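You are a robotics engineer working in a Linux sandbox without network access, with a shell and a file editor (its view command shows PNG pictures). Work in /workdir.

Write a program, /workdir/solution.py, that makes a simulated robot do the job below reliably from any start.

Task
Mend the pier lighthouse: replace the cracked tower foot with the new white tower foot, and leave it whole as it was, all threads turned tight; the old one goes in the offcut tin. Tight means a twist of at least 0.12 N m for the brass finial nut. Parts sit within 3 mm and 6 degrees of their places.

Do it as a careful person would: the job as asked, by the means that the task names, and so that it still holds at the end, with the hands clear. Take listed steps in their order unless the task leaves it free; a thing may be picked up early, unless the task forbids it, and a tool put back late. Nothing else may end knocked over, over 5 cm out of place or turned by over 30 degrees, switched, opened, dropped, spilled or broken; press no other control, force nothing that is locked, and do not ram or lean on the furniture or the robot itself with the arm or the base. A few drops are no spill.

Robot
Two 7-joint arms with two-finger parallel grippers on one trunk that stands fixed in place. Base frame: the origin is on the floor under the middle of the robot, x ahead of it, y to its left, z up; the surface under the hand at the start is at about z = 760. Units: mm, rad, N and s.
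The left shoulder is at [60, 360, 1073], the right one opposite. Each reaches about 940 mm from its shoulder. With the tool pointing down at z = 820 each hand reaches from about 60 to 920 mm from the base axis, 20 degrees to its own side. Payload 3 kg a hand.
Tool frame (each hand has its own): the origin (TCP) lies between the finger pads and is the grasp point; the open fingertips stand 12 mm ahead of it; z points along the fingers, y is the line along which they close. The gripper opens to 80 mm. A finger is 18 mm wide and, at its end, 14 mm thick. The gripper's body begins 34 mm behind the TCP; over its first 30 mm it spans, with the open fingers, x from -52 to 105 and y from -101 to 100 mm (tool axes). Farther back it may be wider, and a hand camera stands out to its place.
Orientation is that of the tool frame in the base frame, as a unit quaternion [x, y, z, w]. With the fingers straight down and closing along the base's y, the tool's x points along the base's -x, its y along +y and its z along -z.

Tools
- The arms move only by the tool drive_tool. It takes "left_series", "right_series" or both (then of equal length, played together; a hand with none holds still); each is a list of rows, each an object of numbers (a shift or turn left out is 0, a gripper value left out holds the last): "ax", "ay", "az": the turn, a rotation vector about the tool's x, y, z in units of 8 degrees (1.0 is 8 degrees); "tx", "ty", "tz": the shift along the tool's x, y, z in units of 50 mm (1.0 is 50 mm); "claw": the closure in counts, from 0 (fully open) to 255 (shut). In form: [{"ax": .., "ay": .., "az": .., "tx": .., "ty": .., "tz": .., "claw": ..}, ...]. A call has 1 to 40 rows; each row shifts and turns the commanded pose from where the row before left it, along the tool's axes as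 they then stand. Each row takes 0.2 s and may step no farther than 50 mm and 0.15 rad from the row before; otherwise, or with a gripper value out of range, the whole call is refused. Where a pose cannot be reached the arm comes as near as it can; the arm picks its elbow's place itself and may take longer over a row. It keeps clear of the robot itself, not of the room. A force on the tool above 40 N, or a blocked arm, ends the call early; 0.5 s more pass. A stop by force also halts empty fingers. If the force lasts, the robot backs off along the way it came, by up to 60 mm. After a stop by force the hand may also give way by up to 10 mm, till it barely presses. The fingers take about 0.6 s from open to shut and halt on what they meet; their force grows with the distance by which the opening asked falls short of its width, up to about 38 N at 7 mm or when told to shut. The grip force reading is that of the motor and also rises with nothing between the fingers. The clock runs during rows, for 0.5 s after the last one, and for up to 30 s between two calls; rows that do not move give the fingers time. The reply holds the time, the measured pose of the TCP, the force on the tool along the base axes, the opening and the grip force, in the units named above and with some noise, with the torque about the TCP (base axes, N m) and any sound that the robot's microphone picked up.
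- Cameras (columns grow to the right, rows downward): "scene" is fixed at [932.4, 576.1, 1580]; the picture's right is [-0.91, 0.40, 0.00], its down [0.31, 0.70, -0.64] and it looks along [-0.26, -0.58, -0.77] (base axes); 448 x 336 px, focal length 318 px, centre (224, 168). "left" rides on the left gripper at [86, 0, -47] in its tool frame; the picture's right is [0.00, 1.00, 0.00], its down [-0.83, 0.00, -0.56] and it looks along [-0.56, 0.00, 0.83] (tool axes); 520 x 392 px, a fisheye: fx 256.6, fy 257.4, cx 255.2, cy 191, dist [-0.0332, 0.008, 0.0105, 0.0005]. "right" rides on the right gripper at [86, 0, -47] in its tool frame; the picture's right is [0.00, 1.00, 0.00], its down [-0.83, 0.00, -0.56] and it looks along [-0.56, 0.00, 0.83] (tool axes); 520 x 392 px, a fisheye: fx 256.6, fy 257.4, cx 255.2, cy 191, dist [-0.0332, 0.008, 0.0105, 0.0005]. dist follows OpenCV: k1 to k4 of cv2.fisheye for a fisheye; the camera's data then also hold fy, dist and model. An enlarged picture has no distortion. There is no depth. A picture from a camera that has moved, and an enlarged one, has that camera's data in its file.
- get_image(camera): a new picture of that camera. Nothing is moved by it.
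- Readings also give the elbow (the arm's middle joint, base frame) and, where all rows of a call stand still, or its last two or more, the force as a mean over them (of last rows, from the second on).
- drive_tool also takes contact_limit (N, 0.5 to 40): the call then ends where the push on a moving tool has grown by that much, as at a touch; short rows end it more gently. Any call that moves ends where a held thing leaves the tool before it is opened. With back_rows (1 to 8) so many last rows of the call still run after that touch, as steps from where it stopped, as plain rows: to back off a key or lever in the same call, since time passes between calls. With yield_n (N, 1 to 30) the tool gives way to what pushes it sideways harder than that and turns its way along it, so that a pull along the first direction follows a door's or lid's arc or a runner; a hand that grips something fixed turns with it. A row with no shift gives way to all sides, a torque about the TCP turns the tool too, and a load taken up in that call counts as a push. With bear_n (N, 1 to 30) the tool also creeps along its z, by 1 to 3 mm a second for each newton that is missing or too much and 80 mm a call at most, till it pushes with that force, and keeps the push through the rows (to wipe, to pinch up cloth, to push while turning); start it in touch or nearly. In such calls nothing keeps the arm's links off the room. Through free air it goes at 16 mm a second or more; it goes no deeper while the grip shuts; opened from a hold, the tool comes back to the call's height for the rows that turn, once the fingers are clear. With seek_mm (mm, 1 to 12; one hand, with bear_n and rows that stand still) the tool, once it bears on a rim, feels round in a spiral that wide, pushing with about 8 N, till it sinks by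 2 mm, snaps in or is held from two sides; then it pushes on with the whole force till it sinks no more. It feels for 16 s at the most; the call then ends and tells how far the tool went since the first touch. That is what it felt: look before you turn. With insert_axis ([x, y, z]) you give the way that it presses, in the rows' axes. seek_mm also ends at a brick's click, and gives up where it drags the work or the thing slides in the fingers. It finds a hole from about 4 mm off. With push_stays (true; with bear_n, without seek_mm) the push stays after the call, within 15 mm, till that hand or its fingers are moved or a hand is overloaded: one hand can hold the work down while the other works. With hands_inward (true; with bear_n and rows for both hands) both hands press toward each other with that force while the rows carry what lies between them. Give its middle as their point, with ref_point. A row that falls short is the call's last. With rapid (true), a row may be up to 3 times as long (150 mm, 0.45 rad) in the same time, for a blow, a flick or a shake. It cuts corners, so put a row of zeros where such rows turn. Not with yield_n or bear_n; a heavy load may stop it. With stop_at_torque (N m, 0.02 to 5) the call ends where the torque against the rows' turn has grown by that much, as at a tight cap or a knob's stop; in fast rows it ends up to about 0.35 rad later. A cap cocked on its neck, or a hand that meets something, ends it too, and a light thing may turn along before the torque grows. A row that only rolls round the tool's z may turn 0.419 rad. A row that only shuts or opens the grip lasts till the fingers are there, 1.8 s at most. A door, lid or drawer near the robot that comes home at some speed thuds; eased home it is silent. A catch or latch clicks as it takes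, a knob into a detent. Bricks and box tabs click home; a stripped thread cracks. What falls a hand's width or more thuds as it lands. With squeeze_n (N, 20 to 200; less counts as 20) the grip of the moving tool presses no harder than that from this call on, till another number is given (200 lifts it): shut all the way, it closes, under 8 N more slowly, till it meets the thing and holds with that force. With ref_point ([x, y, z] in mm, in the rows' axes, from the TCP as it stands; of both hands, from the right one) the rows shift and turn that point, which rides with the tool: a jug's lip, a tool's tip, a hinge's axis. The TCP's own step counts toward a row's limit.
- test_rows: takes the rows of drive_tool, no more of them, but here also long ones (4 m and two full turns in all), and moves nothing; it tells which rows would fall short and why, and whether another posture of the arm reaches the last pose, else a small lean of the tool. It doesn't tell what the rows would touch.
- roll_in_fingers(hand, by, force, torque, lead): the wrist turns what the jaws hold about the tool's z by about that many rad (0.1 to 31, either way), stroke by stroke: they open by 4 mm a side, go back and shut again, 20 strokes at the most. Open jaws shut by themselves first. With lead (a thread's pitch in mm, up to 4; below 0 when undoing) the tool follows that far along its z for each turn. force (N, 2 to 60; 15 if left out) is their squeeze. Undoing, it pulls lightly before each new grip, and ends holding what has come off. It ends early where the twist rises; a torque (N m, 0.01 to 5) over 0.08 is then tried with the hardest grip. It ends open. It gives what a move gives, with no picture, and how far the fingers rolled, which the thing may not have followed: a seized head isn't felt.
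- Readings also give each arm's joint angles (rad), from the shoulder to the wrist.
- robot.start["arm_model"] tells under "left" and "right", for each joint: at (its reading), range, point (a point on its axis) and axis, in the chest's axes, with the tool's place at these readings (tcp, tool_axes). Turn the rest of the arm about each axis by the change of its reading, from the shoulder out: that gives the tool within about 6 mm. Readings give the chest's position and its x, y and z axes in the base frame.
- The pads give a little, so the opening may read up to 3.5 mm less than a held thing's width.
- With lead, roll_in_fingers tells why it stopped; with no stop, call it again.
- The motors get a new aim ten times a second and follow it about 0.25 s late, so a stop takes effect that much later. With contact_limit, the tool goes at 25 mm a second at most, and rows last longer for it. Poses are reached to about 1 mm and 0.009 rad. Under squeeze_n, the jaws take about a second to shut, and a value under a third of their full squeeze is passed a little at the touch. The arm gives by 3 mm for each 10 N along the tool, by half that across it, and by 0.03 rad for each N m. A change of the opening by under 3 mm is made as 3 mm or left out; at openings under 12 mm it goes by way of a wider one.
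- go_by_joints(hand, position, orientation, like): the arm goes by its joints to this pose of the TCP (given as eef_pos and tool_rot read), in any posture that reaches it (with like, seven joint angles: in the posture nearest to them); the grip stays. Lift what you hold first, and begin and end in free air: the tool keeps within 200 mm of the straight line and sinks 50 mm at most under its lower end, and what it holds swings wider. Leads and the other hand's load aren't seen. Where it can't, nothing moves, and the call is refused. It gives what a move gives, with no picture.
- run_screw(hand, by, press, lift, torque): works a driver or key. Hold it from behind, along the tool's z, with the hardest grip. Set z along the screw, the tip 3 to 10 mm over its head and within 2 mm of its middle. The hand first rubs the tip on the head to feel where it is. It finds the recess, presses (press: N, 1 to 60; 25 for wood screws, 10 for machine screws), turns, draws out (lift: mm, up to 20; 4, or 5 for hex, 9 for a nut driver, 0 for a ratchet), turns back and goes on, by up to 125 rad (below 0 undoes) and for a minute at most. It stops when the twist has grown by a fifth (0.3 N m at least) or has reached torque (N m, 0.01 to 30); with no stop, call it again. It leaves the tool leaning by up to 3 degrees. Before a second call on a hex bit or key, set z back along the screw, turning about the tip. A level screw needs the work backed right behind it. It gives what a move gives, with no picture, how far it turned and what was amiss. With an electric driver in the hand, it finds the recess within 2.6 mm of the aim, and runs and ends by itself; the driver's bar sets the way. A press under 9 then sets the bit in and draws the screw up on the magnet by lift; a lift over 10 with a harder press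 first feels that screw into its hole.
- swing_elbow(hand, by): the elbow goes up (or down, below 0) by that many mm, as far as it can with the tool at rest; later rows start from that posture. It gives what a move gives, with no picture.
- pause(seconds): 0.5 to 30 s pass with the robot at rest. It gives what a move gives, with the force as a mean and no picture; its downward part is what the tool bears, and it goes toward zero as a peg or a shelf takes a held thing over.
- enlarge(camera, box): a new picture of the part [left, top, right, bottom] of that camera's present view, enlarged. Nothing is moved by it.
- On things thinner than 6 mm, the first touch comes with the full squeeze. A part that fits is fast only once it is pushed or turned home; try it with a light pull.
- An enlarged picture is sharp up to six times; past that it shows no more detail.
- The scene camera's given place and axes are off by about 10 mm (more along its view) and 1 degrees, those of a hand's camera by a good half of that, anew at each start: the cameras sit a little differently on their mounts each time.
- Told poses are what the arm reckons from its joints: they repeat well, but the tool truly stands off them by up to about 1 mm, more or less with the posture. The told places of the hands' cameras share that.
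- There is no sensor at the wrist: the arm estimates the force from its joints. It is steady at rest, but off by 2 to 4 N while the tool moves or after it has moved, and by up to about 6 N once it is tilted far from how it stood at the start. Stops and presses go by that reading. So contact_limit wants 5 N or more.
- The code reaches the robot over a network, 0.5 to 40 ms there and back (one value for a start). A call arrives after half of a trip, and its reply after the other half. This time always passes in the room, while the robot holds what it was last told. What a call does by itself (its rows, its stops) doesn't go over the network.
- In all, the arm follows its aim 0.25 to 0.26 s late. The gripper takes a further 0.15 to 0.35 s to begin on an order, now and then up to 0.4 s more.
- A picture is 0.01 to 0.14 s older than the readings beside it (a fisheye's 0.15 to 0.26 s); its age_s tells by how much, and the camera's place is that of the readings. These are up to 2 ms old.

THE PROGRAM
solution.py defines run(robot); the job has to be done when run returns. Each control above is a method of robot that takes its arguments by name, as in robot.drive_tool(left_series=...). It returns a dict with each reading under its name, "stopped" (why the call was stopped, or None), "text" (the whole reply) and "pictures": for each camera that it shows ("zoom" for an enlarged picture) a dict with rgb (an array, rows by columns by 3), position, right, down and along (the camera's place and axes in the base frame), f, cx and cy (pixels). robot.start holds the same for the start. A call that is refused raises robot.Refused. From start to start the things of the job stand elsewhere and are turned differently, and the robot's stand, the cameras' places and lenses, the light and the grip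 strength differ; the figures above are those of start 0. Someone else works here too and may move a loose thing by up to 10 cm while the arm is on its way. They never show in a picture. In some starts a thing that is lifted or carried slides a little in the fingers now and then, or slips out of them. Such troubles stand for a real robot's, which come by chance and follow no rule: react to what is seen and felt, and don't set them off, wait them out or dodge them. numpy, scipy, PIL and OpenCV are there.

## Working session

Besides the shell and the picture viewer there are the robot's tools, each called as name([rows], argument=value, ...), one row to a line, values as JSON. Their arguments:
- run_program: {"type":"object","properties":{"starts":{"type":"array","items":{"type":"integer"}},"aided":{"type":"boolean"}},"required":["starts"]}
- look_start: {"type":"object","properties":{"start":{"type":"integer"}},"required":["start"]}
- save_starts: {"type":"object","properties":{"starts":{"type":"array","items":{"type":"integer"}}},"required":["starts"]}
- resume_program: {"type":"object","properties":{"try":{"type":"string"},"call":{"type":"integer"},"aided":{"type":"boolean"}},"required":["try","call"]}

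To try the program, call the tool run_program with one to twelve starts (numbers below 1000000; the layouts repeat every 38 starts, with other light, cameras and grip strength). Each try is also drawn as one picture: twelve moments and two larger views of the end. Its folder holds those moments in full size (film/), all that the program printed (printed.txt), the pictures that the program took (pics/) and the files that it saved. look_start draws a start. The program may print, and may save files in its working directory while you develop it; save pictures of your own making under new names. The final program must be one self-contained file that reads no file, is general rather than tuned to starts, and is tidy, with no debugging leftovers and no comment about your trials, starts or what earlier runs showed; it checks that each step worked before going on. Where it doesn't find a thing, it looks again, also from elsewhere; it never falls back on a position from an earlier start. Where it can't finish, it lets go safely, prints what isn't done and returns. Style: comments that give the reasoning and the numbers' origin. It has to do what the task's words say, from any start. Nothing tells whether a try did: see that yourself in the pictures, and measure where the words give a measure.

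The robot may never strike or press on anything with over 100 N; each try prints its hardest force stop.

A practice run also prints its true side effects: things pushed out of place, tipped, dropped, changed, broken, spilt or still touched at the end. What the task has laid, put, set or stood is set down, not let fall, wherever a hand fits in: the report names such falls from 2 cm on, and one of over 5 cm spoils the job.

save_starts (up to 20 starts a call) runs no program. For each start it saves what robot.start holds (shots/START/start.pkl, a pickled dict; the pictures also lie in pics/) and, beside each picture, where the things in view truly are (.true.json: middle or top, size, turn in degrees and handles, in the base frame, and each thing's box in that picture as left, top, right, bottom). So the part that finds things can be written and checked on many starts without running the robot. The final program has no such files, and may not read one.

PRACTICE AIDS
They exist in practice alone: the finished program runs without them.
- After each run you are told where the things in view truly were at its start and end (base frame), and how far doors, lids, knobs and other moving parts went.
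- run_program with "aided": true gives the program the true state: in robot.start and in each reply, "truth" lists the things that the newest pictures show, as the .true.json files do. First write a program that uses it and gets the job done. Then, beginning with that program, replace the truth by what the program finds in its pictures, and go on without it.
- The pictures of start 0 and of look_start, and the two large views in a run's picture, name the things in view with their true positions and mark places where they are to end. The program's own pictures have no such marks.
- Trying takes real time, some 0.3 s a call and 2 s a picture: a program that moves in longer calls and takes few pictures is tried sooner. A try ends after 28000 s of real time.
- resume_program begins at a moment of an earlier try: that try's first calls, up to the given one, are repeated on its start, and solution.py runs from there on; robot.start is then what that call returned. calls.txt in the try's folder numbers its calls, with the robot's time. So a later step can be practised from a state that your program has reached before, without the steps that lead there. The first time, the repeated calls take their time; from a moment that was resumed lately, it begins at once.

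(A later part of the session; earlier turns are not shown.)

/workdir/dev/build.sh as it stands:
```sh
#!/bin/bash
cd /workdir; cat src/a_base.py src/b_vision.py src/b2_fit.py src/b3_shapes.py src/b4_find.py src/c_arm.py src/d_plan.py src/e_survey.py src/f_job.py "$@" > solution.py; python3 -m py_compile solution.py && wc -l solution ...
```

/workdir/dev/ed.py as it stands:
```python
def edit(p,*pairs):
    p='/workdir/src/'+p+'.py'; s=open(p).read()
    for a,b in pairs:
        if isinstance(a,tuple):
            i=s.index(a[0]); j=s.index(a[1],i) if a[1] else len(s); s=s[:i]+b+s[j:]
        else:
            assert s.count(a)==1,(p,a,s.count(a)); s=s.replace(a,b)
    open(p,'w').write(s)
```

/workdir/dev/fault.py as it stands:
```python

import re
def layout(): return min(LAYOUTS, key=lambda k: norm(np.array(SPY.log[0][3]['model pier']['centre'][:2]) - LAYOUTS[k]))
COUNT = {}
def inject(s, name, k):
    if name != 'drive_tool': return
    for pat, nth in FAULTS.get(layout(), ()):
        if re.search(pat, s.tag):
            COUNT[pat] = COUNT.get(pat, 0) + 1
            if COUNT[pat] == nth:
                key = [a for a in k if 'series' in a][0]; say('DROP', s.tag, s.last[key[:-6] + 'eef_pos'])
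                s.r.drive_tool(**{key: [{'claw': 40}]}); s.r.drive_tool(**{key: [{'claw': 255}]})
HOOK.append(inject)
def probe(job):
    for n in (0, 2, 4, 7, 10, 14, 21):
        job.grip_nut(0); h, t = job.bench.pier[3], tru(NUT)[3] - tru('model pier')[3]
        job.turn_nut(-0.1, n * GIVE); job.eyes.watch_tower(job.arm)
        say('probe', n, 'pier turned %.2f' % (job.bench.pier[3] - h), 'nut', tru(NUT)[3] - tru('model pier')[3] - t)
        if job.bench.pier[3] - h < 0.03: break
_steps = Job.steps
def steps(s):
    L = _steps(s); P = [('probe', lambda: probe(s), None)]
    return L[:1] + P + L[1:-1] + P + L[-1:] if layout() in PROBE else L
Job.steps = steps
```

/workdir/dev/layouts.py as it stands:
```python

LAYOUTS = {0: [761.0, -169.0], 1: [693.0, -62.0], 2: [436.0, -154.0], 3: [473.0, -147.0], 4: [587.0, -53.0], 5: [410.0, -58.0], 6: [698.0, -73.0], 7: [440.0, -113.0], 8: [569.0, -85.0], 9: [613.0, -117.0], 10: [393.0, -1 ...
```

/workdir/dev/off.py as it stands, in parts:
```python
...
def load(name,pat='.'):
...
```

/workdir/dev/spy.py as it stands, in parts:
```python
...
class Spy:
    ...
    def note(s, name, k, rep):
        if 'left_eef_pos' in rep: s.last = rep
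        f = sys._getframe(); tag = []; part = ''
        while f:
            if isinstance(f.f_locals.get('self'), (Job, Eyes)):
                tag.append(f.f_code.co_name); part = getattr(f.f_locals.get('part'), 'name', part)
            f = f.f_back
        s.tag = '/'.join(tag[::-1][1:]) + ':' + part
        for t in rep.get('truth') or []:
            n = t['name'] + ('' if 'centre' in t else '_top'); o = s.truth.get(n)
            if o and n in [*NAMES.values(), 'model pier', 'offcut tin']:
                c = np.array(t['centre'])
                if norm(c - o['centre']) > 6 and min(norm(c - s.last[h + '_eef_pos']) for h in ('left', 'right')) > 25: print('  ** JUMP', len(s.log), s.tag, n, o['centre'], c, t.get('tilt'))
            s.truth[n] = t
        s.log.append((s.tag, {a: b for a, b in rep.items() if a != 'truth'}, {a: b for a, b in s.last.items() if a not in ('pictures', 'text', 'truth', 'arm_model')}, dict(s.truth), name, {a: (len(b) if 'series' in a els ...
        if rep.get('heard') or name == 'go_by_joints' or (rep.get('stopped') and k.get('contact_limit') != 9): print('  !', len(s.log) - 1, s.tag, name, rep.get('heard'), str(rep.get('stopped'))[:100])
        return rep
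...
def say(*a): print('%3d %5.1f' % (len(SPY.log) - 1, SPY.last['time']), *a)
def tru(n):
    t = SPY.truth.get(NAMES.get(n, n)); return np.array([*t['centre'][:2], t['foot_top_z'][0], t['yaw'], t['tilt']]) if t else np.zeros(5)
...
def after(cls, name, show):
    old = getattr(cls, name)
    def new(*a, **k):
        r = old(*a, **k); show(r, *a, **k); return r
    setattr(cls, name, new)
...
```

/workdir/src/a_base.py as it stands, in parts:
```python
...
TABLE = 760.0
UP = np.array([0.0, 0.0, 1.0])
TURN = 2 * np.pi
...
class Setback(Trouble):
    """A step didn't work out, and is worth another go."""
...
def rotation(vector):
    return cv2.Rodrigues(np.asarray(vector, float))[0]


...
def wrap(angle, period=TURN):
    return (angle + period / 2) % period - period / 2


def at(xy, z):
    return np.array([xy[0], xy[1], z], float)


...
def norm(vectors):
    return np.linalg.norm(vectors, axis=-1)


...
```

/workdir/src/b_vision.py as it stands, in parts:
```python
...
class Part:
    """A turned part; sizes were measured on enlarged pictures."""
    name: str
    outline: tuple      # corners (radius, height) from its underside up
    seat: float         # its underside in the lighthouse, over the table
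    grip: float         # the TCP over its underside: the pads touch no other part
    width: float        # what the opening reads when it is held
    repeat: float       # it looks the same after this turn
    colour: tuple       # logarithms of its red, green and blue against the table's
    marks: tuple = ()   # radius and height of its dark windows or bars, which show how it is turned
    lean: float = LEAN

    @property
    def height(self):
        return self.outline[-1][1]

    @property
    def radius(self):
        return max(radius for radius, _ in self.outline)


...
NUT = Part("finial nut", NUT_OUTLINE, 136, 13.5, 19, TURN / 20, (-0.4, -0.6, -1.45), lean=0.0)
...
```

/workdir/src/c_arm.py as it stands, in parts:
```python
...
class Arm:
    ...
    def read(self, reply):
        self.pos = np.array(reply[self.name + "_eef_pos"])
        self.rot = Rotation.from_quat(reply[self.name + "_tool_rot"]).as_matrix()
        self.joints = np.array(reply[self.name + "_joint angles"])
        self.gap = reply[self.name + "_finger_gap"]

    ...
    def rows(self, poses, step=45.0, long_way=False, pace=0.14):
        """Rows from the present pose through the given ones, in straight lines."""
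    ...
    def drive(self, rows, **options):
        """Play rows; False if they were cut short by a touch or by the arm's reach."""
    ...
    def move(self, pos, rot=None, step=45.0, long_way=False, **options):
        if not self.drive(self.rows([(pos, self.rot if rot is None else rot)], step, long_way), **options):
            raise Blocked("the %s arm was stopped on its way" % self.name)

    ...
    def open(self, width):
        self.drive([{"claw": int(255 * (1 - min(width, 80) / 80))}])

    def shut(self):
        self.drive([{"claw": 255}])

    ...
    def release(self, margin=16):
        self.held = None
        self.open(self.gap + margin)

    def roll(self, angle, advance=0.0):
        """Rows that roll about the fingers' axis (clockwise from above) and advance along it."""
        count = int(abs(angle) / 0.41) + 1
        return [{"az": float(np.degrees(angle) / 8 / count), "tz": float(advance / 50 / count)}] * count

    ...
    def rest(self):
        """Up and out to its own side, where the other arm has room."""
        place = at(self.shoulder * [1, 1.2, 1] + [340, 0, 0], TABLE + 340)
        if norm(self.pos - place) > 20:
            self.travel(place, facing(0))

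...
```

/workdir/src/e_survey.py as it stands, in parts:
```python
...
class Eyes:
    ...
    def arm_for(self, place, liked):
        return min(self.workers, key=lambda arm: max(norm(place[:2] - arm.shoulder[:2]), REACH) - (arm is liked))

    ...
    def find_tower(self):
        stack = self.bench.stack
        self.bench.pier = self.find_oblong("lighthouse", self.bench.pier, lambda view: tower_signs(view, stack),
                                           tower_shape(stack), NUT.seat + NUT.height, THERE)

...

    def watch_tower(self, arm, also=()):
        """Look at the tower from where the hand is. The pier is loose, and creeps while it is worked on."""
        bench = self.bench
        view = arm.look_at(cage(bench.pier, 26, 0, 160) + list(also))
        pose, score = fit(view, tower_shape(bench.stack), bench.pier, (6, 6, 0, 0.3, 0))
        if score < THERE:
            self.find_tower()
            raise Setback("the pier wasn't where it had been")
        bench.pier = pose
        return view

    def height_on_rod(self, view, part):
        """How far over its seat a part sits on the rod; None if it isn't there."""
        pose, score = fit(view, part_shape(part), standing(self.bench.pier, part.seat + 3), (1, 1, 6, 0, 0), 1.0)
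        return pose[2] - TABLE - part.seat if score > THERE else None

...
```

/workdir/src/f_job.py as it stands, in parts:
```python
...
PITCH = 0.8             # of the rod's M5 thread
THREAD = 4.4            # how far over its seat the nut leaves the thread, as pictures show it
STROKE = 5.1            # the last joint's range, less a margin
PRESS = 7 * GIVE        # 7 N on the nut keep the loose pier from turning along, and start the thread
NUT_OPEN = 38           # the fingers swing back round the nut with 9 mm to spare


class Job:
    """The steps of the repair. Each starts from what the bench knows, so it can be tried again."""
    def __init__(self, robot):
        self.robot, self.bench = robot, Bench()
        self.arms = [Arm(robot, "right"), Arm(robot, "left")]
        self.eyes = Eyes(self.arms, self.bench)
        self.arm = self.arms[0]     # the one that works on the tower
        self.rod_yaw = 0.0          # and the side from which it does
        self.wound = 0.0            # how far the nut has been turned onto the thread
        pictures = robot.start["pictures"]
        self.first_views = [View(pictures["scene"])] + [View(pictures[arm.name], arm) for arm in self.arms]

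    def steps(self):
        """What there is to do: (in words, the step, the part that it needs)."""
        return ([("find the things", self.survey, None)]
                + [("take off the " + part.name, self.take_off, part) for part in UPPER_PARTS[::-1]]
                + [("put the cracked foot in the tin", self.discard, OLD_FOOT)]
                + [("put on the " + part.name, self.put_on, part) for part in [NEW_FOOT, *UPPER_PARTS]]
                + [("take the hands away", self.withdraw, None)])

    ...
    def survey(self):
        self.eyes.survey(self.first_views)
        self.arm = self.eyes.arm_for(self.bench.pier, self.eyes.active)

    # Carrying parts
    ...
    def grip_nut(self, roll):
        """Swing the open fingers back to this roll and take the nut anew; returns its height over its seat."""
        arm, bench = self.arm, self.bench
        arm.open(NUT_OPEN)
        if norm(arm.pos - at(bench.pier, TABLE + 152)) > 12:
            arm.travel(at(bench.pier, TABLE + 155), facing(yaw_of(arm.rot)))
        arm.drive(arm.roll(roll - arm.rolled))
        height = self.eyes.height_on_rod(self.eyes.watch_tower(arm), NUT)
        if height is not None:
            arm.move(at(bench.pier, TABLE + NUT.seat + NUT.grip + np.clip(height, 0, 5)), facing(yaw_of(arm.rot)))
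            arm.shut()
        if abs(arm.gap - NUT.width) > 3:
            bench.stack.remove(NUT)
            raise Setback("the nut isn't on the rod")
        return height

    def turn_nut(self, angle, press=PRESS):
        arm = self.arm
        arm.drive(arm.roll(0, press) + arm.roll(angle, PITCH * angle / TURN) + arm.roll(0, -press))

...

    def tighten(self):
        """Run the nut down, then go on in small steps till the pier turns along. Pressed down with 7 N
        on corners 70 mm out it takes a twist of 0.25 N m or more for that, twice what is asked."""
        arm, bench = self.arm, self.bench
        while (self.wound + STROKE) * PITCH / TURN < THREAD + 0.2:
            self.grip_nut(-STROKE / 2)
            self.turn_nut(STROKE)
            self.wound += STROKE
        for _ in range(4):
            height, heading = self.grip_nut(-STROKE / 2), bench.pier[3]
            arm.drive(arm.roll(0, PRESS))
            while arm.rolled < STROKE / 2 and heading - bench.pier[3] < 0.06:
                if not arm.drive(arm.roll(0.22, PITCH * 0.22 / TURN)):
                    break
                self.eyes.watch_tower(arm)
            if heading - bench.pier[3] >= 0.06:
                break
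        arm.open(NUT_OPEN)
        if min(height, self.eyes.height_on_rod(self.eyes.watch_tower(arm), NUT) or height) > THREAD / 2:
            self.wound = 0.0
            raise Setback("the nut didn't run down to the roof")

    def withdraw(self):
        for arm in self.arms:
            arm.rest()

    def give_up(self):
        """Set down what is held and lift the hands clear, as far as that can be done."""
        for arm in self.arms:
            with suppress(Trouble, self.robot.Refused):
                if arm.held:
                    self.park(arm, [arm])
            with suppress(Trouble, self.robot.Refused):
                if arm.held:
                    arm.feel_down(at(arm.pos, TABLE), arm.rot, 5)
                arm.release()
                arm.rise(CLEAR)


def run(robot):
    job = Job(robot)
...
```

```bash
cd /workdir/dev && python3 - <<'E'
from ed import edit
edit('c_arm', ('''    @property
    def rolled(self):''', '''    def wind(self, angle, torque, pitch):
        """Screw on what is between the fingers, and let go; True if it resisted with this torque."""
        reply = self.robot.roll_in_fingers(hand=self.name, by=angle, torque=torque, lead=pitch)
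        self.read(reply)
        return "rose to the torque" in (reply["stopped"] or "")

    @property
    def rolled(self):'''))
edit('e_survey', ('def watch_tower(self, arm, also=()):', 'def watch_tower(self, arm, also=(), turn=0.3):'),
     ('bench.pier, (6, 6, 0, 0.3, 0))', 'bench.pier, (6, 6, 0, turn, 0))'))
edit('f_job',
 ('''NUT_OPEN = 38           # the fingers swing back round the nut with 9 mm to spare
''', '''NUT_OPEN = 38           # the fingers swing back round the nut with 9 mm to spare
TIGHT = 0.12            # N m, as the task asks
ON_ROOF = 145.5         # the TCP over the table when the fingertips beside the nut touch the roof
'''),
 ('''        self.wound = 0.0            # how far the nut has been turned onto the thread
''', '''        self.wound = 0.0            # how far the nut has been turned onto the thread
        self.berth = None           # the pose in which the pier was found
'''),
 ('''                + [("take the hands away", self.withdraw, None)])''',
  '''                + [("set the pier straight", self.put_back, None), ("take the hands away", self.withdraw, None)])'''),
 ('''        self.arm = self.eyes.arm_for(self.bench.pier, self.eyes.active)
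''', '''        self.arm, self.berth = self.eyes.arm_for(self.bench.pier, self.eyes.active), self.bench.pier
'''),
 ('height = self.eyes.height_on_rod(self.eyes.watch_tower(arm), NUT)\n        if height is not None:',
  'height = self.eyes.height_on_rod(self.eyes.watch_tower(arm, turn=0.6), NUT)\n        if height is not None:'),
 (('    def tighten(self):', '    def give_up'), '''    def tighten(self):
        """Run the nut down by whole strokes while it is surely short of its seat, and then by feel.
        Once it is firm it is nipped up, and has to prove firm again."""
        arm, bench, times_firm = self.arm, self.bench, 0
        while (self.wound + STROKE) * PITCH / TURN < THREAD + 0.2:
            self.grip_nut(-STROKE / 2)
            self.turn_nut(STROKE)
            self.wound += STROKE
        height = self.grip_nut(0)
        for _ in range(40):
            if height > THREAD / 2:
                break
            if times_firm == 2:
                return
            if times_firm:
                self.nip_up()
            heading, resisted = bench.pier[3], arm.wind(0.6, TIGHT, PITCH)
            height = self.grip_nut(0)
            times_firm = times_firm + 1 if resisted or heading - bench.pier[3] > 0.3 else 0
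        arm.release()
        self.wound = 0.0
        raise Setback("the nut didn't run down to the roof")

    def nip_up(self):
        """Add some 0.07 N m for a margin: the seated nut stiffens by 0.17 N m a radian. The loose pier
        turns along from about 0.15 N m on, so the fingertips meanwhile hold it down by the roof."""
        arm = self.arm
        arm.release(7)
        arm.move(at(arm.pos, TABLE + ON_ROOF - PRESS), step=2.0)
        arm.shut()
        arm.drive(arm.roll(0.45))

    # Finishing

    def put_back(self):
        """The pier has crept under the work. Lift it a little by the tight nut and set it as it stood."""
        arm, bench = self.arm, self.bench
        for _ in range(2):
            self.grip_nut(0)
            way, turn = self.berth[:3] - bench.pier[:3], self.berth[3] - bench.pier[3]
            # Far off, it was moved by someone else, and the way back may not be free.
            if norm(way) > 30 or norm(way) < 1.5 and abs(turn) < 0.05:
                break
            over, rot = arm.pos + 4 * UP, rotation(turn * UP) @ arm.rot
            arm.drive(arm.rows([(over, arm.rot), (over + way, rot), (arm.pos + way, rot)], 2.0, pace=0.05))
            bench.pier = self.berth
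        arm.open(NUT_OPEN)

    def withdraw(self):
        """See from above that the lighthouse stands whole, and take both hands away."""
        self.eyes.find_tower()
        for arm in self.arms:
            arm.rest()

'''))
E
cat > f1.py <<'E'

FAULTS = {6: [('thread/approach:new', 1)]}
PROBE = ()
def _rel(): return '%d/%d' % (wrap(tru(NUT)[3] - tru('model pier')[3], 360), tru('model pier')[3])
after(Arm, 'wind', lambda r, s, *a: print('w[%s %s %.2f]' % (_rel(), 'T' if r else SPY.last['stopped'] or '-', SPY.last['fingers rolled']), end=' '))
after(Job, 'nip_up', lambda r, s: print('NIP', SPY.last[s.arm.name + '_ft_force'][2], s.arm.pos[2], SPY.last[s.arm.name + '_grasp_force'], end=' '))
after(Job, 'withdraw', lambda r, s: say('END', _rel(), 'pier', tru('model pier')[:2] - SPY.log[0][3]['model pier']['centre'][:2], tru('model pier')[3] - SPY.log[0][3]['model pier']['yaw']))
E
sed -i "s/^after(Job, 'grip_nut'.*//; s/(rep.get('stopped') and k.get('contact_limit') != 9)/(rep.get('stopped') and k.get('contact_limit') != 9 and name != 'roll_in_fingers')/" spy.py
cd ..; dev/build.sh dev/spy.py dev/layouts.py dev/fault.py dev/f1.py; grep -n "" runs/020_start1/calls.txt | tail -3 | cut -c1-200; python3 - <<'E'
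import pickle
for r in ('019_start100','020_start113','019_start101','020_start4'):
    L=pickle.load(open(f'/workdir/runs/{r}/log.pkl','rb'))
    print(r,len(L),[i for i,l in enumerate(L) if 'tighten' in l[0]][0])
E
```

```text
1437 solution.py
584:584 808.8 s drive_tool
585:585 808.9 s test_rows
586:586 812.4 s drive_tool
019_start100 642 459
020_start113 666 535
019_start101 544 434
020_start4 693 583
```

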